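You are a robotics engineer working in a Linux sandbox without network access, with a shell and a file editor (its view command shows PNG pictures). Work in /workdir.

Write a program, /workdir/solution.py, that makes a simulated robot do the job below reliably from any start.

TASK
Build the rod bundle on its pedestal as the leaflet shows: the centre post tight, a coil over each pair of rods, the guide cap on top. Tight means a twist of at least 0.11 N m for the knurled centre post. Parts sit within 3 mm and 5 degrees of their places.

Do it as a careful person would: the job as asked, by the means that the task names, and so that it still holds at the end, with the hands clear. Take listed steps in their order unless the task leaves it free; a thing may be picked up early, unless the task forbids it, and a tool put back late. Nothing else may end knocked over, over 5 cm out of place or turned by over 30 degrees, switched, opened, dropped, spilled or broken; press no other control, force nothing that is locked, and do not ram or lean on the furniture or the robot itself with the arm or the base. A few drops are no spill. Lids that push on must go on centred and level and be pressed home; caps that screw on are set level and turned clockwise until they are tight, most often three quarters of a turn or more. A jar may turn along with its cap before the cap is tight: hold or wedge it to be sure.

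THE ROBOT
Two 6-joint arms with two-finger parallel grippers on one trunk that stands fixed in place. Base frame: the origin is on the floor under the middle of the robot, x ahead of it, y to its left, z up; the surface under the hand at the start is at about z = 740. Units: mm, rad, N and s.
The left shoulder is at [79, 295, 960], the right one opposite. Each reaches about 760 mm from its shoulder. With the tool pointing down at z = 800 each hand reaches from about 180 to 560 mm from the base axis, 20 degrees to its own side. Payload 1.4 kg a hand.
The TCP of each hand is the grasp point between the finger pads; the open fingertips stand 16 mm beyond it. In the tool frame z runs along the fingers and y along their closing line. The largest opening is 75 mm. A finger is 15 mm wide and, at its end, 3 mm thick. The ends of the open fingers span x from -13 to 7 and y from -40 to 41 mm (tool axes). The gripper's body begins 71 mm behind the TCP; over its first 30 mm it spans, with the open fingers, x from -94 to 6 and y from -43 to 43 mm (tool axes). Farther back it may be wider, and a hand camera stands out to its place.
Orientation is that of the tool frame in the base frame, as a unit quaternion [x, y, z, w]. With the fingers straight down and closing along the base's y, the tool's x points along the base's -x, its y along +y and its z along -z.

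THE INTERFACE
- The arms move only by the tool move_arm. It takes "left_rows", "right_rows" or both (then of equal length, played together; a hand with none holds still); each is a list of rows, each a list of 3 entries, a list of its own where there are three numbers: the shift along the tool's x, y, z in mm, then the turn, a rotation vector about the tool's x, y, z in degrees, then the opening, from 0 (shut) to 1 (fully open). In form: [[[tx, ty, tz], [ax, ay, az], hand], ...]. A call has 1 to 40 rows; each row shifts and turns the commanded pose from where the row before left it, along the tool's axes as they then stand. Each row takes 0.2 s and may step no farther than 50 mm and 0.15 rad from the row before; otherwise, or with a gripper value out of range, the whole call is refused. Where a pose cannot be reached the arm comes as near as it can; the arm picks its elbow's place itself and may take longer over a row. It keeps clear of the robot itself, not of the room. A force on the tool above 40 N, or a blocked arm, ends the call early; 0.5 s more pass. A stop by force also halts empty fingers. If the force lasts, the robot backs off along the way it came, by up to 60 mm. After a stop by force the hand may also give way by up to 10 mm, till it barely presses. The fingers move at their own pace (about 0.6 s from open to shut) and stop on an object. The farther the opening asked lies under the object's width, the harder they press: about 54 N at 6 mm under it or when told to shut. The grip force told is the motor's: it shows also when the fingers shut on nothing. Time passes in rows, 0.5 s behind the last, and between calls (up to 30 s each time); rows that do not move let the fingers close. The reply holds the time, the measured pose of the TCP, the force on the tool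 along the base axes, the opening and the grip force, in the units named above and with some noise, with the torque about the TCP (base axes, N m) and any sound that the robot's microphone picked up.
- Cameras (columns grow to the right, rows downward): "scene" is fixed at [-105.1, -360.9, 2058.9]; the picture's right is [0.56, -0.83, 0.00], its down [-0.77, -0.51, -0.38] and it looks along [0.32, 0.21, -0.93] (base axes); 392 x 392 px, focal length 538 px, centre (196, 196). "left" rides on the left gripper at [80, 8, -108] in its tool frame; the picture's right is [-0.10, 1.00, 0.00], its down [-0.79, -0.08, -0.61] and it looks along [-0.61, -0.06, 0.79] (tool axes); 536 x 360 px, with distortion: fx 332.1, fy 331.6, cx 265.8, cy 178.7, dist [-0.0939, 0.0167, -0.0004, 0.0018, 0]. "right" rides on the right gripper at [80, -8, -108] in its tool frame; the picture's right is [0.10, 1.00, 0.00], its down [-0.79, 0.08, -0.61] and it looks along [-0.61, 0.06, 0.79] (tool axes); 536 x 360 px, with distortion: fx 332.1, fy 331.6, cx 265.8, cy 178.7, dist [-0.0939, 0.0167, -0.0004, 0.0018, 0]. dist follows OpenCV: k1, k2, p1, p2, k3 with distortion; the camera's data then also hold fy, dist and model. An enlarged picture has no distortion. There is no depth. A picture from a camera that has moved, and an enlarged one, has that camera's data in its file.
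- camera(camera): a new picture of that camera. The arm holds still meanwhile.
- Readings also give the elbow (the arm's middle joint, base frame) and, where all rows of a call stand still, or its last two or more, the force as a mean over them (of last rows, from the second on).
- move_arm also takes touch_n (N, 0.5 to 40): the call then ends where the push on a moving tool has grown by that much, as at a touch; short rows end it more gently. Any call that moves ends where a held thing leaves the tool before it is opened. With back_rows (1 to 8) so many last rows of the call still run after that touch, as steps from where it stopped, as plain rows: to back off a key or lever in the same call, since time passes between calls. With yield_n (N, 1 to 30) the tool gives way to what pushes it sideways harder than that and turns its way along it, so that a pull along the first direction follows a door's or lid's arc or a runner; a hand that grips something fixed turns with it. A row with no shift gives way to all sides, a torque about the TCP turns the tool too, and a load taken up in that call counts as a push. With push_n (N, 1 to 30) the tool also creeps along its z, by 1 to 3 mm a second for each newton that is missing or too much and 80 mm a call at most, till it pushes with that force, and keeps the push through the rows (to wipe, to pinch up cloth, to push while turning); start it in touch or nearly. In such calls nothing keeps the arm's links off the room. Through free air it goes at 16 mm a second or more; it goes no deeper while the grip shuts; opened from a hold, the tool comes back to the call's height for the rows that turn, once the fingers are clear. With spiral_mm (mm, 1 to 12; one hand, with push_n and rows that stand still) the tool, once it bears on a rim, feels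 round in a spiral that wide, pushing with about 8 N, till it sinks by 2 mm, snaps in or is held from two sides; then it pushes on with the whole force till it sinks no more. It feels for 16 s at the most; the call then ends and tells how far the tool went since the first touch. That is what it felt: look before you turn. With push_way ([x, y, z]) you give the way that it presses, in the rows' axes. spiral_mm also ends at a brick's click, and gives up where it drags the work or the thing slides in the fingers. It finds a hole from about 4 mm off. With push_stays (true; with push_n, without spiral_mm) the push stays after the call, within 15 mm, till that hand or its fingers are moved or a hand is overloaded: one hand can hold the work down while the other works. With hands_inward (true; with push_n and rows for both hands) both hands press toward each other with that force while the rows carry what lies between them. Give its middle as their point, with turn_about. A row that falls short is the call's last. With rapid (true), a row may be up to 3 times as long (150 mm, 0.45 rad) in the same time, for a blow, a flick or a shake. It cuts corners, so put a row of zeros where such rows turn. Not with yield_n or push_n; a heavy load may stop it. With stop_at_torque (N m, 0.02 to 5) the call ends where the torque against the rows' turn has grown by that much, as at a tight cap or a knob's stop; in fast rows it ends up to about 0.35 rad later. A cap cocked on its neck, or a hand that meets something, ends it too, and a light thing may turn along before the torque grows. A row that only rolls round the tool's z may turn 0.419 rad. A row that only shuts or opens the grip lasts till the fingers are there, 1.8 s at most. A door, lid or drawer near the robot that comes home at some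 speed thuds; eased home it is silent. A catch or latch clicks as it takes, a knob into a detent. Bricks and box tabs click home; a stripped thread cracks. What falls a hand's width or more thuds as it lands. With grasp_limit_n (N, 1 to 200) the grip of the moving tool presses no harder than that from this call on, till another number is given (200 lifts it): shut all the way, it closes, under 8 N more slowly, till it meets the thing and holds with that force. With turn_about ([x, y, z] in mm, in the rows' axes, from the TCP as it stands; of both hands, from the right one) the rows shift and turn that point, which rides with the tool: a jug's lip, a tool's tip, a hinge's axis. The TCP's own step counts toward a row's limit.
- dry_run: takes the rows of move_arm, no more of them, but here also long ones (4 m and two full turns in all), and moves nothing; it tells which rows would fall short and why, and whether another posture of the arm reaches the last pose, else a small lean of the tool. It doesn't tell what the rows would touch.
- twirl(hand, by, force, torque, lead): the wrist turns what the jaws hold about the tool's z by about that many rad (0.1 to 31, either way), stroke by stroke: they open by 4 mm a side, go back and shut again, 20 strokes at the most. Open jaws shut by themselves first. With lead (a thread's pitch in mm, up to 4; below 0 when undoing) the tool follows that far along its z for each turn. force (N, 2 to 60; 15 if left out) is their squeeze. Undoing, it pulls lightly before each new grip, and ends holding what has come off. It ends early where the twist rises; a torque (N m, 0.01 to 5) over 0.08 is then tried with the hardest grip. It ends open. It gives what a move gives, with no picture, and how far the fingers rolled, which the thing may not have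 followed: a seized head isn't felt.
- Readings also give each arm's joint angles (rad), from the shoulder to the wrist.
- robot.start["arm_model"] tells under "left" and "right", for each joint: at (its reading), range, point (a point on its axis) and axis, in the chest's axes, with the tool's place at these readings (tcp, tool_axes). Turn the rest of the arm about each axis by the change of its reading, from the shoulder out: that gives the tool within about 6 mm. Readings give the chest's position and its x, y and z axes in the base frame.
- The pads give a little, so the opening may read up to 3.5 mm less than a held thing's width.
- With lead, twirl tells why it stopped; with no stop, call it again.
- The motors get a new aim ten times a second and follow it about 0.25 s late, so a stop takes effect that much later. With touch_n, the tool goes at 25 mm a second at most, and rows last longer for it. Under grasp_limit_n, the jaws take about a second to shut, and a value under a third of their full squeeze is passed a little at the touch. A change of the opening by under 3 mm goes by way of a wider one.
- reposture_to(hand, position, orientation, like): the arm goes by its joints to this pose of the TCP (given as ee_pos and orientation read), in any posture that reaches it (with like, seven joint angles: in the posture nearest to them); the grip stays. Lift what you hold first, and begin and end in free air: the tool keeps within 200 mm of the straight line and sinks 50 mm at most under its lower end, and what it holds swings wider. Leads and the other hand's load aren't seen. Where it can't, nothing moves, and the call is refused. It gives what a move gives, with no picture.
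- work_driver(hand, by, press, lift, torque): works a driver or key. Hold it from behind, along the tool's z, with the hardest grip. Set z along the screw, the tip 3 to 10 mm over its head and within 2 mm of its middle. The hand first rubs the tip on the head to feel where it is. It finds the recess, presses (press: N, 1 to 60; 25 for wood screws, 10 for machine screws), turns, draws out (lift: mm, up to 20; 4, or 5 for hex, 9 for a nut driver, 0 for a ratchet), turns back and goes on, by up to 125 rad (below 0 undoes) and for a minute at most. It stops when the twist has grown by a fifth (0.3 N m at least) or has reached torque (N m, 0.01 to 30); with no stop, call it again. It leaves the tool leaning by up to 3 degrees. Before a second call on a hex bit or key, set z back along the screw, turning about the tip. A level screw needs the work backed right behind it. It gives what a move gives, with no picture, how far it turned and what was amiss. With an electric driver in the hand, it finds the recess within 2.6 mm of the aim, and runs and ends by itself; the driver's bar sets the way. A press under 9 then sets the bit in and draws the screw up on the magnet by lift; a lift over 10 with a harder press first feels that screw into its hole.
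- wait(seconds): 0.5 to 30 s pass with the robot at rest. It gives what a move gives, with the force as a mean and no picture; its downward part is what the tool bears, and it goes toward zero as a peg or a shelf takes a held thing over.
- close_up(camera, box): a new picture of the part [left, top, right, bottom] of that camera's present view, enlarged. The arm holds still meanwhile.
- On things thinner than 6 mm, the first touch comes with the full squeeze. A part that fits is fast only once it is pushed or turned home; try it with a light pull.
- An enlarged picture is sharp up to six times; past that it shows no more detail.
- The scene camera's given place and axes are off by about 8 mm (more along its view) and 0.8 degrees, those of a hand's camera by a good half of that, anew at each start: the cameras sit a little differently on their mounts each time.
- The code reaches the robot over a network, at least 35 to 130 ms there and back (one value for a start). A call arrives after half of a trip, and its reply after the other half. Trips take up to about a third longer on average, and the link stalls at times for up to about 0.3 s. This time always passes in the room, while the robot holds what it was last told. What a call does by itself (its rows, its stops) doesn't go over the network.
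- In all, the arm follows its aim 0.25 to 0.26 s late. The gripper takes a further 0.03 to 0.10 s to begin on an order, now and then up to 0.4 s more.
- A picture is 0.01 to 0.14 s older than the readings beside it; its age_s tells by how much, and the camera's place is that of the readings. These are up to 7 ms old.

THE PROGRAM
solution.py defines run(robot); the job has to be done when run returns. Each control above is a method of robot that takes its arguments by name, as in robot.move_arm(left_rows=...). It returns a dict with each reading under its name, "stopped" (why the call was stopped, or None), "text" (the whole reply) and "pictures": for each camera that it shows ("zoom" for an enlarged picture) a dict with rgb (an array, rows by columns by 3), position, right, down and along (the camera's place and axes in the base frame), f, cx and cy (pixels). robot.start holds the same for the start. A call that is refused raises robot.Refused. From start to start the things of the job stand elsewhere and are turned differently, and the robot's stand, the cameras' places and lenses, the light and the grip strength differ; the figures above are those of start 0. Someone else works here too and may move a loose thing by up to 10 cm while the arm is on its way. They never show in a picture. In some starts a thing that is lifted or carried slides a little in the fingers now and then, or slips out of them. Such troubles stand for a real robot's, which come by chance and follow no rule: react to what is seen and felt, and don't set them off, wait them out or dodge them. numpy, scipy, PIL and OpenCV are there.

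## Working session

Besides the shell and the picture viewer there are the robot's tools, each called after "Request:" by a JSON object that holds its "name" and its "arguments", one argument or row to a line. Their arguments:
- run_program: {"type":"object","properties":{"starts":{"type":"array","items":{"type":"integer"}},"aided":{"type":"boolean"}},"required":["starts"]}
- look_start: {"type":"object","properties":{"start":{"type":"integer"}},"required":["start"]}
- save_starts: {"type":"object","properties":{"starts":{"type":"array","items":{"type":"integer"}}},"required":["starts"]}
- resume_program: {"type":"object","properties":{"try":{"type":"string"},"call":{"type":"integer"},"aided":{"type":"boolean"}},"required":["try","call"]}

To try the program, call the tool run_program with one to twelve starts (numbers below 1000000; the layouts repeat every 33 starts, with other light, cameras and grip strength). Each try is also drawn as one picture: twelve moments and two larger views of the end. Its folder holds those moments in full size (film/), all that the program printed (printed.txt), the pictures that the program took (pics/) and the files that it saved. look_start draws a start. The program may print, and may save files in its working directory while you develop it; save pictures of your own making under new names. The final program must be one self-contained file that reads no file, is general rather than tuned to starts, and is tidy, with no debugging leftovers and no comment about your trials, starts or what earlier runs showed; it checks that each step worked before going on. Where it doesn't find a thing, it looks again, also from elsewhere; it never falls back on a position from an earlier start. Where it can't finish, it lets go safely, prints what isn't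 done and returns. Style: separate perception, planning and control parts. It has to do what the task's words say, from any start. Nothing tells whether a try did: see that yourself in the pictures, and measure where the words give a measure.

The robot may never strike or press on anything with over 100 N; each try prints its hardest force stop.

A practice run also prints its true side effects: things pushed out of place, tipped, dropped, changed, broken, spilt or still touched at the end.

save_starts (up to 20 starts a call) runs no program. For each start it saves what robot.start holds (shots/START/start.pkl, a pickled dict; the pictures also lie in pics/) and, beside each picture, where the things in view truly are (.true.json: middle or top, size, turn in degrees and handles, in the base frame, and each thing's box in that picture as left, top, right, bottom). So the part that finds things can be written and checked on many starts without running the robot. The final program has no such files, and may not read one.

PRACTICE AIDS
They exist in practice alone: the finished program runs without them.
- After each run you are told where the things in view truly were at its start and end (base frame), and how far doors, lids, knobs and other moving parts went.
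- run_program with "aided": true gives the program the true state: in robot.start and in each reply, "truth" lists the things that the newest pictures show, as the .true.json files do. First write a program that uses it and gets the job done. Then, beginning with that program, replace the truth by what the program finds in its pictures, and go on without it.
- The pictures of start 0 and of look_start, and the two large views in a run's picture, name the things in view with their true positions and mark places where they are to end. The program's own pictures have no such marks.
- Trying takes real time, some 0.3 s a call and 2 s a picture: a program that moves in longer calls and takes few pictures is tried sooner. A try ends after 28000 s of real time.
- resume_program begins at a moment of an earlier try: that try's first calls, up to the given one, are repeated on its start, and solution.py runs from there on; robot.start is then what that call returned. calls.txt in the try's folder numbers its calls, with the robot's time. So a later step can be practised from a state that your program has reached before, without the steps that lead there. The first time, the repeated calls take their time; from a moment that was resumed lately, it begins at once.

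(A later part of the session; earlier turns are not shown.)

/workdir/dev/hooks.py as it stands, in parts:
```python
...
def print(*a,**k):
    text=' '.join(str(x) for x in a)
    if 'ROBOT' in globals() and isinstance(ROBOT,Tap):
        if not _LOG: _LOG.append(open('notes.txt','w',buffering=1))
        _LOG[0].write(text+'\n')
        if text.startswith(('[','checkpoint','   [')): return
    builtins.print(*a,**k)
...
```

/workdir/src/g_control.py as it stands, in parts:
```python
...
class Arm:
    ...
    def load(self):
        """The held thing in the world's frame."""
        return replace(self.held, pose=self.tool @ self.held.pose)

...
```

View /workdir/v/b.png

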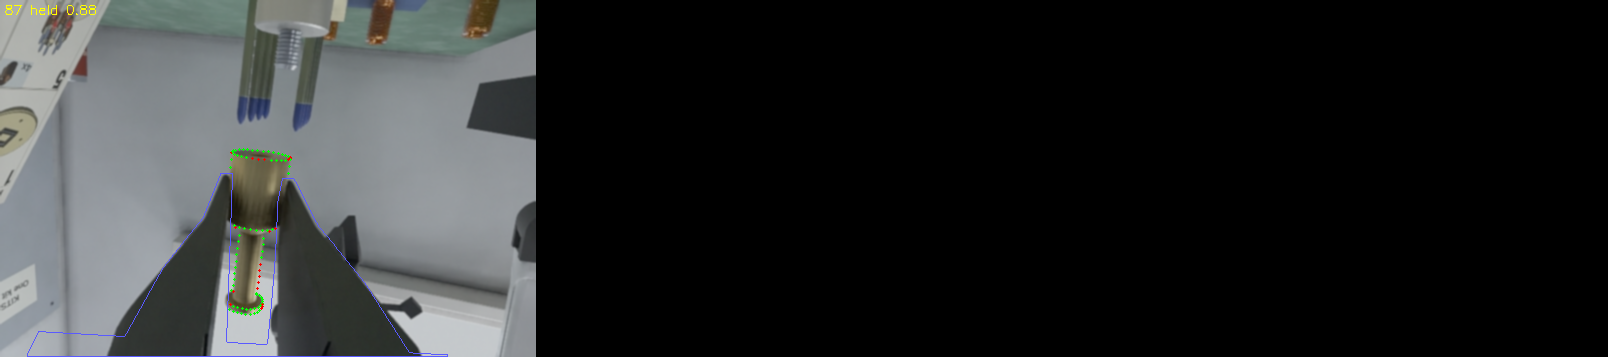

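View /workdir/v/a.png

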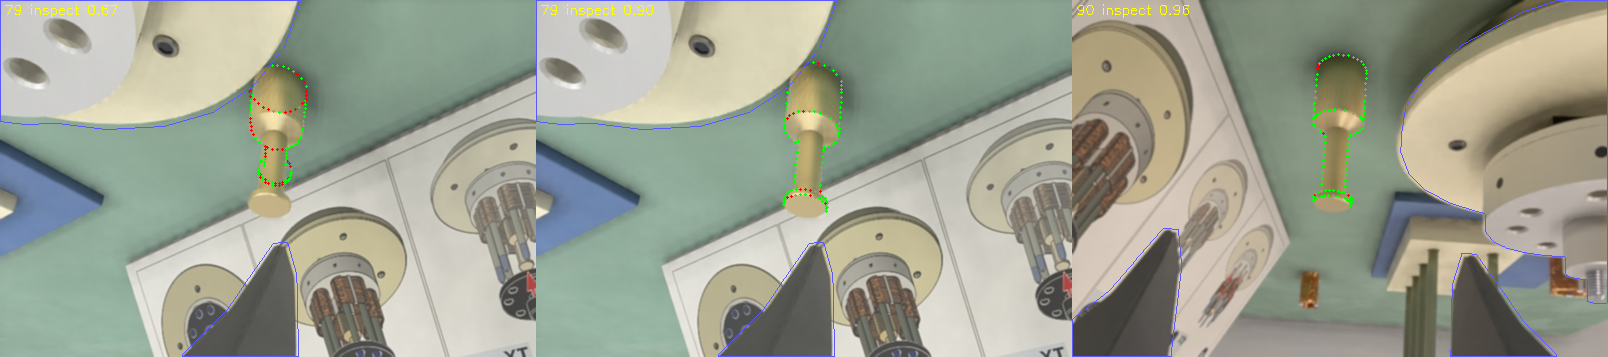

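```bash
cd /workdir && grep -n "class Collar" -A22 src/b_shapes.py; grep -n "class Pedestal" -A20 src/b_shapes.py; python - <<'EOF'
import pickle
start,log=pickle.load(open('runs/043_start99/log.pkl','rb'))
for c,(n,k,r) in enumerate(log,1):
    if 77<=c<=160 and (n=='close_up' or 86<=c<=92):
        t=[t for t in r.get('truth',[]) if 'post' in t['name']]
        print(c,n,r.get('right_ee_pos'),r.get('right_grip_width'),r.get('right_wrist_force') if c<93 else '',[(x['centre'],x['tilt']) for x in t], [l for l in r['text'].split('\n') if 'sound' in l or 'thud' in l])
EOF
sed -n '/^\[85 /,/^\[92 /p' runs/043_start99/notes.txt | cut -c1-150; ls runs/043_start99/pics | sed -n '28,40p' | tr '\n' ' '
```

```text
242:class Collar(Shape):
243-    """Origin in the middle of the disc's top.  The square foot counts as round."""
244-
245-    name, colour = "collar", "white"
246-    DISC, FOOT, HUB, STUD, HOLE, DEPTH = 24.0, 9.0, 20.0, 32.0, 5.0, 20.0
247-    cones = ((14, -DISC - FOOT, 14, -DISC), (44, -DISC, 44, 0), (12, 0, 12, HUB), (4, HUB, 4, STUD))
248-    rims = ((44, 0), (44, -DISC), (12, HUB), (3, STUD))
249-    postures = np.vstack([resting((0,)), resting((0,), (15,), range(0, 360, 60))])
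250-    upsets = resting((0,), (90, 144), range(0, 360, 20))
251-    spins = range(-45, 45, 9)
252-    weight, play = 4.5, ((0.4, 0.4, 0.3), (0.2, 0.2, 2))
253-    grips, alike, foot = (Grip(13, 24),), QUARTERS, -UP * (DISC + FOOT)
254-
255-    def coloured(self, T):
256-        """Only what faces upward looks white; the rest mirrors the table."""
257-        return [piece[piece[:, 2] > piece[:, 2].mean()] for piece in super().coloured(T)]
258-
259-    def edges(self, eye):
260-        return np.vstack([super().edges(eye)] + [ring_edge(self.HOLE, c, 12, eye, BRIGHTER) for c in HOLES])
261-
262-
263-class Cap(Shape):
264-    """Origin in the middle of the disc's top."""
167:class Pedestal(Shape):
168-    """Origin in the middle of the plate's top."""
169-
170-    name, colour = "pedestal", "cream"
171-    RADIUS, PLATE, HEIGHT, STEM = 81.4, 8.0, 32.0, 62.0
172-    SOCKET, SOCKET_HEIGHT, BORE, SCREW, SCREW_AT = 24.05, 10.0, 15.45, 3.9, 55.9
173-    cones = ((RADIUS, -PLATE, RADIUS, 0),)
174-    spins = range(-45, 45, 15)
175-
176-    def convex_pieces(self):
177-        return super().convex_pieces() + [circle(self.STEM, -UP * self.HEIGHT, 12)]
178-
179-    def socket(self):
180-        return UP * self.SOCKET_HEIGHT / 2, np.array([self.SOCKET, self.SOCKET, self.SOCKET_HEIGHT / 2])
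181-
182-    def distance(self, P):
183-        stem = joined_distance(np.hypot(P[..., 0], P[..., 1]) - self.STEM, P[..., 2])
184-        socket = np.maximum(box_distance(P, *self.socket()), self.BORE - abs(P[..., :2]).max(-1))
185-        return np.min([super().distance(P), stem, socket], axis=0)
186-
187-    def edges(self, eye):
77 close_up None None None [([421.0, -153.0, 765.0], 61)] []
79 close_up None None None [([421.0, -153.0, 765.0], 61)] []
86 move_arm [374.1, -62.5, 906.1] 20.8 [0.0, 0.6, 1.6] [([385.0, -57.0, 900.0], 1)] []
87 close_up None None None [([385.0, -57.0, 900.0], 1)] []
88 move_arm [371.8, -64.8, 875.1] 20.8 [-0.6, 0.7, 4.9] [([382.0, -59.0, 870.0], 1)] []
89 move_arm [371.4, -64.4, 875.4] 20.8 [0.3, 0.2, 2.6] [([382.0, -59.0, 870.0], 2)] []
90 move_arm [372.7, -65.0, 873.8] 27.9 [0.5, -0.1, 2.1] [([420.0, -7.0, 798.0], 136)] []
91 move_arm [369.1, -67.0, 914.9] 27.9 [-0.2, 0.7, -1.9] [([429.0, 11.0, 772.0], 154)] []
92 close_up None None None [([429.0, 11.0, 772.0], 154)] []
94 close_up None None  [([429.0, 11.0, 772.0], 154)] []
96 close_up None None  [([429.0, 11.0, 772.0], 154)] []
98 close_up None None  [([429.0, 11.0, 772.0], 154)] []
100 close_up None None  [([429.0, 11.0, 772.0], 154)] []
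102 close_up None None  [([429.0, 11.0, 772.0], 154)] []
105 close_up None None  [([429.0, 11.0, 772.0], 154)] []
108 close_up None None  [([429.0, 11.0, 772.0], 154)] []
110 close_up None None  [([429.0, 11.0, 772.0], 154)] []
113 close_up None None  [([429.0, 11.0, 772.0], 154)] []
123 close_up None None  [([319.0, 16.0, 751.0], 90)] []
125 close_up None None  [([319.0, 16.0, 751.0], 90)] []
129 close_up None None  [([319.0, 16.0, 751.0], 90)] []
139 close_up None None  [([343.0, 3.0, 751.0], 90)] []
141 close_up None None  [([343.0, 3.0, 751.0], 90)] []
144 close_up None None  [([343.0, 3.0, 751.0], 90)] []
147 close_up None None  [([343.0, 3.0, 751.0], 90)] []
150 close_up None None  [([343.0, 3.0, 751.0], 90)] []
152 close_up None None  [([343.0, 3.0, 751.0], 90)] []
155 close_up None None  [([343.0, 3.0, 751.0], 90)] []
158 close_up None None  [([343.0, 3.0, 751.0], 90)] []
160 close_up None None  [([343.0, 3.0, 751.0], 90)] []
[85 150s] place: post [370.  -66.6 830.8] 0 10.12
[86 159s] arrived: 19 19 [2.7 1.4 5.7]
[87 159s] held: post [373.2 -63.9 896.6] tilt 0.6 sc 0.88/84 [ 1.5  0.2  1.6 -0.1 -0.2  0.4]
[87 159s] see: collar [368.5 -66.7 805.2] tilt 0.8 sc 0.48/34 [-1.7 -0.  -0.  -0.  -0.2  0. ]
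[88 161s] peck: [-0.4 -0.3 -5.2] [-0.6  0.7  4.9]
[92 164s] see: pedestal [370.5 -66.6 756. ] tilt 0.0 sc 0.00/0 [0. 0. 0. 0. 0. 0.]
032_zoom.png 034_zoom.json 034_zoom.png 037_zoom.json 037_zoom.png 039_zoom.json 039_zoom.png 042_zoom.json 042_zoom.png 044_zoom.json 044_zoom.png 047_zoom.json 047_zoom.png 
```

```bash
cd /workdir; ls; wc -l src/*.py; cat build.sh final.sh; cat dev/m2.py
```

```text
build.sh
dev
final.sh
final_v1.py
mont.py
pics
runs
shots
solution.py
src
src_old1
src_old10
src_old11
src_old12
src_old2
src_old3
src_old4
src_old5
src_old6
src_old7
src_old8
src_old9
start0
tab.py
v
   105 src/a_geometry.py
   436 src/b_shapes.py
   128 src/c_robot.py
   169 src/d_vision.py
   481 src/e_finding.py
   720 src/f_planning.py
   200 src/g_control.py
   671 src/h_job.py
  2910 total
#!/bin/bash
# build.sh [dev main]
cd /workdir
if [ -z "$1" ]; then cat src/*.py > solution.py; else cat src/*.py dev/hooks.py "$@" > solution.py; fi
python -c "compile(open('solution.py').read(),'s','exec')"; wc -l solution.py
#!/bin/bash
cd /workdir
cat src/*.py | grep -v '^ *note(' > solution.py
python -c "compile(open('solution.py').read(),'s','exec')"; wc -l solution.py; grep -n "note\b\|remember" solution.py
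def run(robot):
    t0=time.time(); robot,job=begin(robot)
    try:
        job.persist(job.prepare); checkpoint(job)
        for t in job.scene.things:
            if t.shape is not ROD: note('stock',t)
        rest(job)
    except Exception: traceback.print_exc(file=sys.stdout)
    finish(robot,t0)
```

```bash
cd /workdir; cat src/h_job.py
```

```text
# =====================================================================================
# The job
# =====================================================================================
class Unfinished(Exception):
    """A step failed for good."""


class Job:
    TIGHT = 0.25  # N m; well over the twist asked, as the reading includes the wrist's friction
    PECKS = 9
    PARK = {"left": -0.25, "right": -0.5}  # swing of each arm at rest
    TRIES = 7
    # Swing, yaw and pitch in degrees, radius and height of the poses from which a hand surveys its side.
    SURVEY = ((0, 50, 10, 300, 290), (30, 25, 20, 340, 260), (30, -75, 10, 260, 260), (0, -100, 0, 340, 260),
              (0, -50, 10, 260, 260))

    def __init__(self, robot):
        self.arms = [Arm(robot, "left"), Arm(robot, "right")]
        self.scene = Scene()
        self.pedestal = None
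        self.seats = {}  # the seats of each kind of part
        self.ways = []  # the ways of looking that were tried for the present step
        self.sweeps = {arm: 0 for arm in self.arms}

    def park(self, arm):
        goal = arm.raised(self.PARK[arm.side])
        if abs(arm.joints - goal).max() > 0.1:
            arm.travel(self.scene, goal)

    def nearest(self, point):
        """The arms, the nearest to a point first."""
        return sorted(self.arms, key=lambda arm: distance(arm.kinematics.base, point))

    def take_over(self, arm):
        """Clears the way for one arm."""
        for other in self.arms:
            if other is not arm:
                self.park(other)

    # ---- getting to know the table
    def survey_poses(self, arm):
        """Joint angles high over one side of the table, a little different each time."""
        aside = (0, 14, -14, 28)[self.sweeps[arm] % 4]
        self.sweeps[arm] += 1
        q = np.array([arm.raised((swing + aside) * DEG, yaw * DEG, pitch * DEG, radius, height)
                      for swing, yaw, pitch, radius, height in self.SURVEY])
        return q[hand_clearance(self.scene, arm, q, Gripper.FULL) > 15]

    def sweep(self, arm):
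        """Wide pictures from high up, each with its joint angles."""
        self.take_over(arm)
        shots = []
        for joints in self.survey_poses(arm):
            arm.travel(self.scene, joints, Gripper.FULL)
            shots.append((arm.look(), arm.joints))
        return shots

    def find_fingers(self, arm, shots):
        """Corrects the place of the camera on the hand by where it sees the fingers."""
        steady = copy(shots[0][0])
        steady.image = np.mean([view.image for view, _ in shots], axis=0)
        steady.camera, steady.hidden = arm.mount, 0 * steady.hidden
        fingers = find_fingertips(steady, arm.width)
        note("fingers", fingers.score, fingers.pose[:3, 3])
        if fingers.score < 0.5:
            raise Setback(f"the {arm.side} camera doesn't show its fingers")
        arm.mount = inverse(fingers.pose) @ arm.mount

    def sight_pedestal(self, arm, view, joints, place, floors):
        seen = recognise(view, arm.palette.masks(view)["cream"], PEDESTAL, place, PEDESTAL.postures, floors, 2)
        if seen is None or seen.score < 0.7 or len(visible_edges(view, PEDESTAL, seen.pose)) < 110:
            return []
        return [Sighting(arm.kinematics, joints, replace(seen, pose=arm.mount @ inverse(view.camera) @ seen.pose))]

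    def wide_views(self, shots):
        views = [(arm, arm.reseat(view, joints)) for arm in shots for view, joints in shots[arm]]
        return [(view, arm.palette.masks(view)) for arm, view in views]

    def take_stock(self, shots):
        """Lists the things that the wide pictures of both arms show."""
        views = self.wide_views(shots)
        self.scene.bounds, self.scene.spots = table_bounds(views), bare_spots(views)
        self.scene.things = [self.pedestal, find_leaflet(views)]
        for shape in (COLLAR, POST, CAP, COIL):
            update_stock(self.scene, views, shape)
        rack = spot_rack(self.scene, views)
        if merit(rack) < 15:
            raise Setback("the rack isn't seen")
        self.scene.things += [rack, *racked_rods(rack)]

    def prepare(self):
        shots, sightings = {}, []
        for arm in self.arms:
            arm.set_opening(Gripper.FULL)
            shots[arm] = self.sweep(arm)
            arm.palette = Palette([view for view, _ in shots[arm]])
            self.find_fingers(arm, shots[arm])
            for view, joints in shots[arm]:
                view = arm.reseat(view, joints)
                for place in blob_places(view, arm.palette.masks(view)["cream"], PEDESTAL):
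                    sightings += self.sight_pedestal(arm, view, joints, place, TABLE_Z + np.arange(-45, 46, 15))
        if not sightings:
            raise Setback("the pedestal isn't seen")
        sightings = agreeing(sightings)
        self.pedestal = calibrate(sightings)
        self.take_stock(shots)
        for arm in self.arms[::-1]:
            self.take_over(arm)
            centre = self.pedestal.pose[:3, 3]
            options, _ = viewpoints(self.scene, arm, centre, (230, 280, 330), gap=38)
            for q in spread_out(options, 7):
                arm.travel(self.scene, q)
                view = arm.look(centre, 230)
                sightings += self.sight_pedestal(arm, view, arm.joints, centre, TABLE_Z + np.arange(-15, 16, 15))
            self.pedestal = calibrate(sightings)
            note("calibrated", arm.side, len(sightings), self.pedestal)
            if sum(sighting.kinematics is arm.kinematics for sighting in sightings) < 4 or self.pedestal.score < 0.4:
                raise Setback(f"the {arm.side} camera's views of the pedestal don't agree")
        self.take_stock(shots)

    def search(self, shape):
        """Looks over the table, the likeliest places first, until all parts of a kind are known."""
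        for _ in range(3 if self.scene.loose(shape) else 9):
            arm, joints, clear = plan_search(self.scene, self.arms)
            self.take_over(arm)
            arm.travel(self.scene, joints, Gripper.FULL)
            view = arm.look()
            note("search", view)
            self.scene.chances *= 1 - 0.7 * clear
            if shape is ROD:
                update_rods(self.scene, view, arm.palette.masks(view))
            else:
                update_stock(self.scene, [(view, arm.palette.masks(view))], shape, upset=True)
            if self.scene.missing(shape) <= 0:
                return

    # ---- close looks
    def among(self, view, target=None):
        """A view with all that may hide a thing in it."""
        loads = [arm.load for arm in self.arms if arm.held is not None and arm.held is not target]
        return view.among([thing for thing in self.scene.things + loads if thing is not target])

    def see(self, view, thing, mm=1.5, degrees=1.0):
        """A known thing as a view shows it."""
        seen = refit(self.among(view, thing), thing, mm, degrees)
        note("see", self.among(view, thing), seen, (replace(thing),), untwist(inverse(thing.pose) @ seen.pose))
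        return seen

    def aligned(self, view, *others):
        """A view with its camera put right by the pedestal, the collar and others, as far as it shows them."""
        view = copy(view)
        for base in [*self.scene.bases, *others]:
            seen = self.see(view, base, 1.5, 0.4)
            if seen.score > 0.6 and seen.found > 35:
                view.camera, view.exact = base.pose @ inverse(seen.pose) @ view.camera, True
        return view

    def look_aside(self, arm, thing, point, unlike, mm, *view_options):
        """A picture of a point of a thing, from a side that is new for this step."""
        self.take_over(arm)
        joints = side_view(self.scene, arm, thing, point, [*unlike, *self.ways], *view_options)
        arm.travel(self.scene, joints, Gripper.FULL)
        view = arm.look(point, mm)
        self.ways.append(point - view.eye)
        return view

    def close_look(self, arm, part, unlike=()):
        """A view of a part, with what stands in front of it hidden, and its masks."""
        view = self.scene.unhidden(self.look_aside(arm, part, part.middle, unlike, 60 + 1.3 * part.shape.size), part)
        return view, arm.palette.masks(view)

    def inspect_rack(self, arm, rack, unlike):
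        view = self.look_aside(arm, rack, rack.middle + 45 * UP, unlike, 350, 0.5, (230, 280))
        masks = arm.palette.masks(view)
        seen = find_rack(self.scene, view, masks, rack.middle, self.scene.places_taken(rack))
        note("rack", view, seen, (replace(rack),))
        if seen.score < 0.72 or seen.found < 40:
            raise Setback("the rack isn't seen clearly")
        self.scene.move_rack(rack, seen)
        for rod in self.scene.rods_in(rack):
            if nose_absent(view, masks, rod):
                self.scene.forget(rod)

    def inspect_stray(self, arm, rod, unlike):
        """How a rod lies that isn't in the rack, from two sides."""
        views = [self.close_look(arm, rod, unlike) for _ in range(2)]
        known = [other for other in self.scene.things if other.shape is ROD and other is not rod]
        fits = [trace_rod(self.scene, pair, pixel) for pair in (views, views[::-1])
                for pixel in stray_noses(self.scene, *pair[0], known)[:2]]
        seen = max(fits or [Thing(ROD, rod.pose)], key=lambda fit: merit(fit) - distance(fit.middle, rod.middle) / 5)
        note("stray1", views[0][0], seen, (views, replace(rod)))
        note("stray2", views[1][0], seen)
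        return seen

    def inspect_part(self, arm, part, unlike):
        """How a part lies; if one look leaves that open, from two sides."""
        shape = part.shape
        view, masks = first = self.close_look(arm, part, unlike)
        seen = refit_nearby(view, part, 1.5, 1.5)
        note("inspect", view, seen, (replace(part),))
        for postures in (shape.postures, shape.upsets):
            if seen.score < 0.88 and len(postures):
                floors = self.scene.floors(shape, part.middle)
                other = recognise(view, masks[shape.colour], shape, part.middle, postures, floors)
                seen = max(seen, other or seen, key=merit)
                note("inspect", view, seen)
        if seen.score < 0.85 and masks[shape.colour].any():
            part.pose = seen.pose if seen.score > 0.5 else part.pose
            views = [first, self.close_look(arm, part)]
            fits = [fit_in_all([view for view, _ in views], seen)]
            if fits[0].score < 0.85:
                fits.append(recognise_anyhow(views, shape, seen.middle) or fits[0])
            seen = max(fits, key=merit)
            note("inspect1", views[0][0], seen)
            note("inspect2", views[1][0], seen)
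        return seen

    def inspect(self, arm, part, unlike):
        """Finds out from close by how a part lies.  For a rod in the rack, the rack tells that."""
        holder = self.scene.holder(part)
        if holder is not part:
            return self.inspect_rack(arm, holder, unlike)
        seen = (self.inspect_stray if part.shape is ROD else self.inspect_part)(arm, part, unlike)
        if seen.score < 0.5:
            self.scene.forget(part)
            raise Setback(f"the {part.shape.name} isn't where it was")
        part.pose, part.cov, part.score, part.inspected = seen.pose, seen.cov, seen.score, True

    def check_hold(self, arm, view):
        """Measures how the part sits in the hand."""
        if not arm.holds:
            raise Setback(f"the {arm.held.shape.name} slipped out of the fingers")
        note("before", remember(arm.held))
        arm.held = fit_held(self.among(view, arm.held), arm.palette.masks(view), arm.tool, arm.held)
        note("held", self.among(view, arm.held), arm.load, (arm.tool, remember()), untwist(shift(-PAD) @ arm.held.pose @ inverse(remember().pose) @ shift(PAD)))

    def confirm(self, arm, view, seat):
        """Brings the pose of a part up to date, if a hand's view shows it in its seat."""
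        part, view = seat.part, self.among(view, seat.part)
        seen = refit(self.scene.singled_out(view, part), part, 0.2, 0.2)
        note("confirm", view, seen, untwist(inverse(seat.pose) @ seen.pose), float(np.sqrt(seen.cov[5, 5]) / DEG), view.exact, float(colour_share(view, arm.palette.masks(view), seen)))
        in_place = (seen.tilt < 4 * DEG and abs(seat.height(seen)) < 2.5
                    and distance(seen.pose[:3, 3], seat.pose[:3, 3]) < 5)
        plain = seen.score > 0.7 and seen.found > 15 and colour_share(view, arm.palette.masks(view), seen) > 0.22
        if in_place and plain and (view.exact or not part.shape.limits):
            part.pose, part.cov, part.score = seen.pose, seen.cov, seen.score

    def review(self, seats, arm=None):
        """Looks from several sides until it is known how each part sits; gives the seats where none is seen."""
        ways = []
        while len(ways) < 4 + len(seats) and not all(seat.measured for seat in seats):
            parts = [seat.part for seat in seats if not seat.measured]
            point = (np.mean([part.middle for part in parts], axis=0) + seats[0].base.middle) / 2
            arms = sorted(self.nearest(point), key=lambda other: other is not arm)
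            arm, joints = plan_look(self.scene, arms, parts, point, ways)
            self.take_over(arm)
            arm.travel(self.scene, joints)
            view = self.aligned(arm.look(point, 190))
            ways.append(point - view.eye)
            for seat in seats:
                self.confirm(arm, view, seat)
        return [seat for seat in seats if not seat.part.score]

    # ---- taking a part
    def choose(self, seat):
        """The loose part that is best taken for a seat, seen from close by, and the way to take it."""
        shape, scene = seat.shape, self.scene
        if scene.missing(shape) > 0:
            self.search(shape)
        while True:
            if not scene.loose(shape):
                raise Setback(f"no {shape.name} is to be seen")
            parts = sorted(scene.loose(shape), key=lambda part: scene.holder(part) is not part)
            grasp, part = plan_fetch(scene, self.arms, parts, seat)
            if part.inspected:
                break
            eyes = [(rise(LIFT) @ part.pose @ grasp.frame @ grasp.arm.mount)[:3, 3]] if grasp.arm else []
            self.inspect(grasp.arm or self.nearest(part.middle)[0], part, [part.middle - eye for eye in eyes])
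        if grasp.arm:
            return grasp, part
        push = plan_freeing(scene, self.arms, part) if scene.holder(part) is part else Push()
        if push.arm is None:
            scene.distrust(part)
            raise Setback(f"the {shape.name} is out of the fingers' reach")
        self.push(push, part)
        scene.lose(part)
        raise Setback(f"the {shape.name} had to be pushed clear")

    def push(self, push, part):
        """Pushes or pulls a part, aiming by a look from just above."""
        arm = push.arm
< truncated lines 294-366 >
...UP * ROD.LENGTH))
        return view, seen, np.mean(leans or [np.zeros(3)], axis=0) * (1, 1, 0)

    def rod_foot(self, arm, view, mouth):
        """Where a rod that was pressed down stands, and whether that is plainly beside the hole."""
        foot, end = arm.load.pose[:3, 3], foot_on(view, arm.load.pose, mouth[2])
        note("foot", None if end is None else end - mouth, foot - mouth)
        if end is None:
            return None, False
        beside = distance(end, mouth) > (4.5 if foot[2] < mouth[2] - 7 else 2.3)
        if beside and 10 < distance(end, foot) < 30:
            swung = apply(inverse(arm.tool), end + 4 * unit(foot - end))
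            arm.held = replace(arm.held, pose=with_foot_at(arm.held.pose, swung))
            note("grounded", view, arm.load, end - foot)
        away = unit((mouth - view.eye) * (1, 1, 0))
        if distance(end, mouth) < 4.5 and -2.3 < (end - mouth) @ away < 0.5:
            # A rod just beyond the hole can't be told from the hole, and seems to end at its near rim.
            end = end + (3 - (end - mouth) @ away) * away
        return end, beside

    def enter(self, arm, seat):
        """Pecks with the held part until it sinks into its seat; a look at each miss corrects the aim.

        Gives the seat as it was last seen and the pose of the tool for it, or nothing."""
        planned, is_rod = arm.held, seat.shape is ROD
        view, seen, aside = self.line_up(arm, seat)
        aim = shift(aside) @ rise(seat.entry) @ seen.pose @ inverse(arm.held.pose)
        lowest = aim[2, 3] - 10
        arm.anchor()
        for peck in range(self.PECKS):
            swung = angle_between(arm.held.pose[:3, 2], planned.pose[:3, 2])
            if distance(arm.held.middle, planned.middle) > 5 or swung > 5 * DEG:
                break
            arm.peck(aim)
            note("peck", arm.load.pose[:3, 3] - (rise(seat.entry) @ seen.pose)[:3, 3], arm.force)
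            if is_rod or seen.depth(arm.load) < 2.5:
                view, seen, aside = self.line_up(arm, seat)
            in_air = seen.depth(arm.load) < -2.5 and arm.tool[2, 3] < aim[2, 3] - 3
            end, beside = self.rod_foot(arm, view, seen.mouth) if is_rod and not in_air else (None, False)
            if not beside and (-2 if is_rod else 2.5) < seen.depth(arm.load) < seat.inside:
                arm.straight(rise(-10.0) @ aim)
                note("more", arm.load.pose[:3, 3] - (rise(seat.entry) @ seen.pose)[:3, 3], arm.force)
                if is_rod or seen.depth(arm.load) < seat.inside:
                    view, seen, aside = self.line_up(arm, seat)
            foot = apply(arm.load.pose, seat.shape.foot)
            miss = ((foot if end is None else end) - seen.mouth - aside) * (1, 1, 0)
            centred = seat.shape is POST and np.linalg.norm(miss) < 1.3
            doubtful = beside or np.linalg.norm(miss) > 7 or distance(arm.held.middle, planned.middle) > 9
            if not doubtful and seen.depth(arm.load) > seat.inside - 1.5 * centred:
                return seen, shift(-aside / 2) @ rise(-seat.entry) @ aim
            if in_air:
                aim = rise(max(-4.0, lowest - aim[2, 3])) @ aim
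            stray = 0.7 * np.sqrt(max(peck - 1, 0)) * turn("z", 2.4 * peck)[:3, 0]
            yaw = untwist(inverse(arm.load.pose) @ seen.pose)[5]
            note("miss", miss, yaw / DEG, beside, in_air)
            aim = shift(stray - miss) @ turned_about(aim, turn("z", yaw), foot)
        return None, None

    def sink(self, arm, seat, goal, drop):
        """Lowers a part that has entered its seat; tells whether it got so deep that it may be let go."""
        arm.bearing = seat.shape.weight if drop else arm.bearing
        start = max(seat.entry - 8, drop)
        for level in np.linspace(start, drop, int(np.ceil((start - drop) / 35)) + 1)[1:]:
            arm.straight(rise(level) @ goal, 7.0)
            note("sink", arm.load.pose[:3, 3] - seat.pose[:3, 3], level, arm.force)
            if seat.stops(arm.load, level):
                return not seat.stops(arm.load, max(seat.drops))
        if seat.shape is CAP:
            arm.bearing = CAP.weight
            arm.settle(rise(2.0) @ goal, 0.9, PAD, 3)
            arm.straight(rise(-2.5) @ arm.kinematics.tool(arm.wanted))
            note("centred", arm.load.pose[:3, 3] - seat.pose[:3, 3], arm.force)
        return True

    def place(self, arm, seat):
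        """Puts the held part into a seat and lets it go."""
        for _ in range(4):
            held, drop, cost = plan_seating(self.scene, arm, seat)
            if not np.isfinite(cost):
                raise Setback(f"the {seat.shape.name} can't be fitted as it is held")
            arm.held = held
            note("place", seat.shape.name, seat.pose[:3, 3], drop, cost)
            arm.travel(self.scene, arm.kinematics.joints(rise(seat.entry + HOVER) @ seat.pose @ inverse(held.pose)))
            seen, goal = self.enter(arm, seat)
            if seen and self.sink(arm, seen, goal, drop):
                break
            arm.bearing = seat.shape.weight
            arm.straight(rise(max(seat.entry + HOVER - seat.height(arm.load), 0.0)) @ arm.kinematics.tool(arm.wanted))
        else:
            raise Setback(f"the {seat.shape.name} doesn't go in")
        arm.relax()
        arm.held = None
        arm.set_opening(arm.width + 1 + RELEASE)
        arm.anchor()
        self.presume(seat)
        arm.straight(rise(seat.clear_height(drop) - drop) @ arm.tool)

    def presume(self, seat):
        """Counts a part as being in a seat."""
        seat.part = Thing(seat.shape, seat.pose, spread(seat.pose, 1.0, 1.0), inspected=True,
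                          fitted=seat in self.seats[seat.shape])
        self.scene.things.append(seat.part)

    def lay_down(self, arm, onward=()):
        """Puts the held part on the table in whatever way it sits in the fingers."""
        goal = plan_laying_down(self.scene, arm, onward)
        arm.travel(self.scene, arm.kinematics.joints(rise(LIFT) @ goal))
        arm.anchor()
        arm.straight(goal, 6.0)
        self.scene.things.append(Thing(arm.held.shape, arm.load.pose, spread(arm.load.pose, 3, 3)))
        arm.held, arm.bearing = None, 0.0
        arm.set_opening(arm.width + 1 + RELEASE)
        arm.straight(rise(LIFT) @ goal)

    def deliver(self, seat):
        """Brings a part to a seat, if need be by way of a resting place; gives the arm that put it there."""
        for _ in range(4):
            if not any(arm.held for arm in self.arms):
                self.take(*self.choose(seat))
            arm = next(arm for arm in self.arms if arm.held)
            hold = [Grasp(0.0, arm, inverse(arm.held.pose), arm.width, arm.width)]
            onward = that_seat(self.scene, all_grasps(self.arms, seat.shape), seat)
            way, goal = plan_delivery(self.scene, hold, onward, seat)
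            if way.arm is None:
                self.lay_down(arm, onward)
                continue
            self.place(arm, goal)
            if goal is seat:
                return arm
        raise Setback(f"the {seat.shape.name} can't be brought to its place")

    def verify(self, seat, arm=None):
        """Makes sure that a part sits in its seat, first from where the arm that has worked on it stands."""
        seat.doubt()
        if arm and not seat.shape.limits:
            self.confirm(arm, self.aligned(arm.look(seat.part.middle, 190)), seat)
        if self.review([seat], arm):
            self.scene.lose(seat.part)
            seat.part = None
            raise Setback(f"the {seat.shape.name} isn't in its place")

    def correct(self, seat):
        """Pushes a part that has come to rest askew or off the middle, until it sits well."""
        extra = 0.0
        for _ in range(4 if seat.shape.limits else 0):
            push, before = plan_correction(self.scene, self.arms, seat, extra), seat.part.pieces()[0]
            if push is None or push.arm is None:
                return
            self.push(push, seat.part)
            self.verify(seat, push.arm)
            extra = extra + 1.2 if distance(seat.part.pieces()[0], before).max() < 1 else 0.0

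    def fit(self, seat):
        self.verify(seat, None if seat.part else self.deliver(seat))
        self.correct(seat)

    # ---- tightening the post
    def tighten(self, arm, post):
        """Turns the post by small steps with the hardest grip; tells whether the twist rose to TIGHT."""
        arm.set_opening(0, grasp_limit_n=200)
        arm.relax()
        twists = [0.0]
        while len(twists) < 14 and np.mean(twists[-2:]) < self.TIGHT:
            turned = turned_about(arm.kinematics.tool(arm.wanted), turn("z", -3 * DEG), post.middle)
            arm.follow([arm.kinematics.joints(turned)], rest=2, may_stop=True)
            twists.append(arm.moment[2])
        note("tighten", np.array(twists) * 100)
        arm.relax()
        arm.set_opening(POST.LOOSE)
        return np.mean(twists[-2:]) >= self.TIGHT

    def screw_down(self, seat):
        """Turns the post, stroke by stroke, until it is tight; gives the arm that did it."""
        post = seat.part
        arm, tools = plan_stroke(self.scene, self.arms, post)
        note("stroke", arm.side, len(tools))
        self.take_over(arm)
        arm.travel(self.scene, arm.kinematics.joints(rise(LIFT) @ tools[0]), POST.LOOSE)
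        arm.anchor()
        arm.straight(tools[0])
        start, turns, tight, stroke = seat.place[2, 3], 0.0, False, tools
        while turns < 7 and not tight:
            arm.settle(stroke[0], 2.0, PAD, 2)
            arm.set_opening(0, grasp_limit_n=20)
            if abs(arm.width + 1 - POST.grips[0].width) > 3:
                arm.set_opening(POST.LOOSE)
                raise Setback("the fingers missed the post")
            reply = arm.follow(arm.kinematics.joints(rise(-3.0) @ stroke[2::2]), rest=2, rapid=True,
                               stop_at_torque=0.08, may_stop=True)
            reached = int(np.argmin(angle_between(tools[:, :3, 1], arm.tool[:3, 1])))
            turns += max(reached, 10) * STROKE_STEP / 360
            note("turn", turns, reply["stopped"] is not None, arm.width, arm.moment * 100)
            seat.place = rise(max(start - turns * POST.LEAD, COLLAR.HUB))
            post.pose, stroke = seat.pose, rise(seat.place[2, 3] - start) @ tools
            arm.relax()
            arm.set_opening(POST.LOOSE)
            arm.anchor()
            arm.follow(arm.kinematics.joints(stroke[:reached + 1:2][::-1]), rapid=True)
            if reply["stopped"] or start - turns * POST.LEAD < COLLAR.HUB - 0.4:
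                arm.settle(stroke[0], 1.5, PAD, 2)
                tight = self.tighten(arm, post)
        arm.anchor()
        arm.straight(rise(LIFT) @ arm.tool)
        if not tight:
            raise Setback("the post doesn't get tight")
        seat.place = rise(COLLAR.HUB)
        post.pose = seat.pose
        return arm

    def screw_on(self, seat):
        if seat.part is None:
            seat.place = rise(COLLAR.HUB + POST.THREAD)
        self.fit(seat)
        arm = self.screw_down(seat)
        self.verify(seat, arm)
        self.seats[COLLAR][0].doubt()
        self.review(self.seats[COLLAR], arm)

    # ---- setbacks
    def recover(self, seat):
        """Finds out whether the hands still hold what they took.  What slipped over its seat may be in it."""
        for arm in self.arms:
            arm.anchor()
            if arm.held is not None:
                arm.follow([], rest=2)
                if not arm.holds:
                    self.scene.lose(arm.load)
                    if seat and distance(arm.load.middle[:2], seat.pose[:2, 3]) < 20:
                        self.presume(seat)
                    arm.held, arm.bearing = None, 0.0

    def persist(self, step, *seats):
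        """Does a step, for a seat if one is given, and tries it anew after a setback."""
        self.ways, self.scene.berth, reason = [], 0.0, None
        for arm in self.arms:
            arm.shunned = []
        for _ in range(self.TRIES):
            try:
                if reason:
                    self.recover(*seats or [None])
                return step(*seats)
            except (Setback, np.linalg.LinAlgError) as setback:
                reason = str(setback)
                print(f"Setback: {reason}")
                self.scene.berth += 5 * isinstance(setback, Cramped)
                for arm in self.arms:
                    arm.shunned.append(arm.goal)
        raise Unfinished(reason)

    def leave(self):
        """Sets down what a hand still holds, and takes both hands away."""
        for arm in self.arms:
            if arm.holds:
                self.lay_down(arm)
        for arm in sorted(self.arms, key=lambda arm: abs(arm.tool[1, 3])):
            self.park(arm)

    # ---- the leaflet's steps
    def roll_call(self):
        """The seats of those rods whose noses a look from above doesn't show."""
        collar = self.seats[COLLAR][0].part
        point = apply(collar.pose, UP * (ROD.BLUE - COLLAR.DEPTH))
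        arm = self.nearest(point)[0]
        view = self.aligned(self.look_aside(arm, collar, point, (), 220, 0.4))
        note("roll", view, collar)
        return [seat for seat in self.seats[ROD] if nose_absent(view, arm.palette.masks(view), seat.part)]

    def mount(self, shape):
        self.seats[shape] = plan_seats(self.scene, self.arms, shape)
        for seat in self.seats[shape]:
            self.persist(self.screw_on if shape is POST else self.fit, seat)
        for seat in self.persist(self.roll_call) if shape is ROD else ():
            self.persist(self.fit, seat)

    def look_over(self):
        """Checks that the parts with a loose fit still sit well, now that all are on."""
        seats = self.seats[COIL] + self.seats[CAP]
        for seat in seats:
            seat.doubt()
        if self.review(seats):
            raise Unfinished("a part isn't seen in its place")
        for seat in seats:
            self.correct(seat)
            note("final", seat.shape.name, seat.offset, seat.skew / DEG)
        if any(np.linalg.norm(seat.offset) > 3 or abs(seat.skew) > 5 * DEG for seat in seats):
            raise Unfinished("a part doesn't sit well")


def run(robot):
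    job = Job(robot)
    steps = [("finding the parts", job.persist, job.prepare)]
    steps += [(f"fitting the {shape.name}" + "s" * (shape.count > 1), job.mount, shape)
              for shape in (COLLAR, POST, ROD, COIL, CAP)]
    steps += [("the last check", job.persist, job.look_over)]
    try:
        while steps:
            _, step, argument = steps[0]
            step(argument)
            steps.pop(0)
        print("The rod bundle is built.")
    except Exception as failure:
        print(f"Stopped: {failure}.  Not done: {', '.join(name for name, *_ in steps)}.")
    try:
        job.persist(job.leave)
    except Unfinished as failure:
        print(f"The hands could not be taken away: {failure}.")
```

```bash
cd /workdir; sed -n 290,370p src/h_job.py
```

```text
    def push(self, push, part):
        """Pushes or pulls a part, aiming by a look from just above."""
        arm = push.arm
        self.take_over(arm)
        note("push", arm.side, push.cost, push.way, push.length, push.touch[:3, 2], push.touch[:3, 0])
        arm.travel(self.scene, arm.kinematics.joints(rise(LIFT) @ push.pose(-RUN_UP)), push.opening)
        arm.anchor()
        arm.straight(rise(20.0) @ push.pose(-RUN_UP), rest=2)
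        view = arm.look(part.middle, 150)
        drift = view.camera @ inverse(self.aligned(view, part).camera)
        push = replace(push, touch=shift(apply(drift, part.middle) - part.middle) @ push.touch)
        arm.straight(push.pose(-RUN_UP), 6.0)
        arm.settle(push.pose(-RUN_UP), 1.0, TIP, 2)
        arm.straight(push.pose(push.length), max(2.0, push.length / 8))
        arm.settle(push.pose(push.length), 1.2, TIP, 1)
        note("pushed", apply(arm.tool, TIP) - apply(push.pose(push.length), TIP), arm.force)
        if push.opening:
            arm.straight(rise(-4.0) @ arm.kinematics.tool(arm.wanted))
            arm.set_opening(0, grasp_limit_n=200)
            note("pull", arm.width)
            arm.relax()
            arm.straight(rise(1.5) @ push.pose(push.length - DRAW), 6.0)
            arm.set_opening(push.opening)
        else:
            arm.anchor()
            arm.straight(push.pose(push.length - RUN_UP - 2), 4.0)
        arm.straight(rise(LIFT) @ arm.tool)

    def take(self, grasp, part):
        arm, shape = grasp.arm, part.shape
        self.take_over(arm)
        note("grasp", grasp, part)
        arm.travel(self.scene, plan_hover(grasp, part), grasp.opening)
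        view = self.among(arm.look(part.middle, 30 + shape.size), part)
        seen = refit_nearby(view, part, 1.5, 1.0)
        note("above", view, seen, (replace(part),), untwist(inverse(part.pose) @ seen.pose))
        if seen.score < (0.5 if self.scene.letdowns(part) else 0.72):
            self.scene.distrust(part)
            raise Setback(f"the {shape.name} isn't seen where it was")
        part.pose, part.cov, part.inspected = seen.pose, seen.cov, False
        goal = part.pose @ grasp.frame
        arm.anchor()
        arm.straight(rise(arm.tool[2, 3] - goal[2, 3] - 5) @ goal)
        arm.straight(rise(20.0) @ goal)
        arm.straight(goal, 6.0)
        arm.settle(goal, 2.0, PAD)
        if shape is ROD and part.tilt > 80 * DEG:
            arm.straight(rise(-5.0) @ arm.kinematics.tool(arm.wanted))
        arm.set_opening(0, grasp_limit_n=200)
        note("closed", arm.width, untwist(inverse(goal) @ arm.tool))
        if abs(arm.width + 1 - grasp.width) > 3:
            arm.set_opening(grasp.opening)
            raise Setback(f"the fingers missed the {shape.name}")
        self.scene.things.remove(part)
        arm.held, arm.gripped = pinched(shape, inverse(arm.tool) @ part.pose, grasp.frame), arm.width
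        arm.relax()
        arm.bearing = shape.weight
        arm.straight(rise(LIFT) @ arm.tool)

    # ---- fitting a part
    def line_up(self, arm, seat):
        """Looks at the held part and its seat.  Gives the view, the seat as seen, and how far its mouth lies aside."""
        points = np.vstack([*arm.load.pieces(), circle(40, seat.mouth, 12), circle(40, seat.mouth - 30 * UP, 12)])
        view = arm.look((points.min(0) + points.max(0)) / 2, 0.75 * distance(points.min(0), points.max(0)))
        self.check_hold(arm, view)
        base = seat.base and self.see(view, seat.base, 1.5, 0.5)
        if base and base.score < 0.4 and len(visible_edges(self.among(view, seat.base), base.shape, base.pose)) > 60:
            raise Setback(f"the {base.shape.name} isn't seen where it was")
        seen = replace(seat, base=base) if base and base.score > 0.5 and base.found > 25 else seat
        leans = []
        for rod in seat.rods:
            upright = seen.pose @ inverse(seat.pose) @ shift(rod.pose[:3, 3])
            fit = fit_edges(self.among(view, rod), Thing(ROD, upright, spread(upright, 0.7, (1.5, 1.5, 0.1))))
            note("tip", self.among(view, rod), fit, fit.top - apply(upright, UP * ROD.LENGTH))
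            if fit.score > 0.5 and fit.found > 12:
                leans.append(fit.top - apply(upright, UP * ROD.LENGTH))
        return view, seen, np.mean(leans or [np.zeros(3)], axis=0) * (1, 1, 0)

    def rod_foot(self, arm, view, mouth):
        """Where a rod that was pressed down stands, and whether that is plainly beside the hole."""
```

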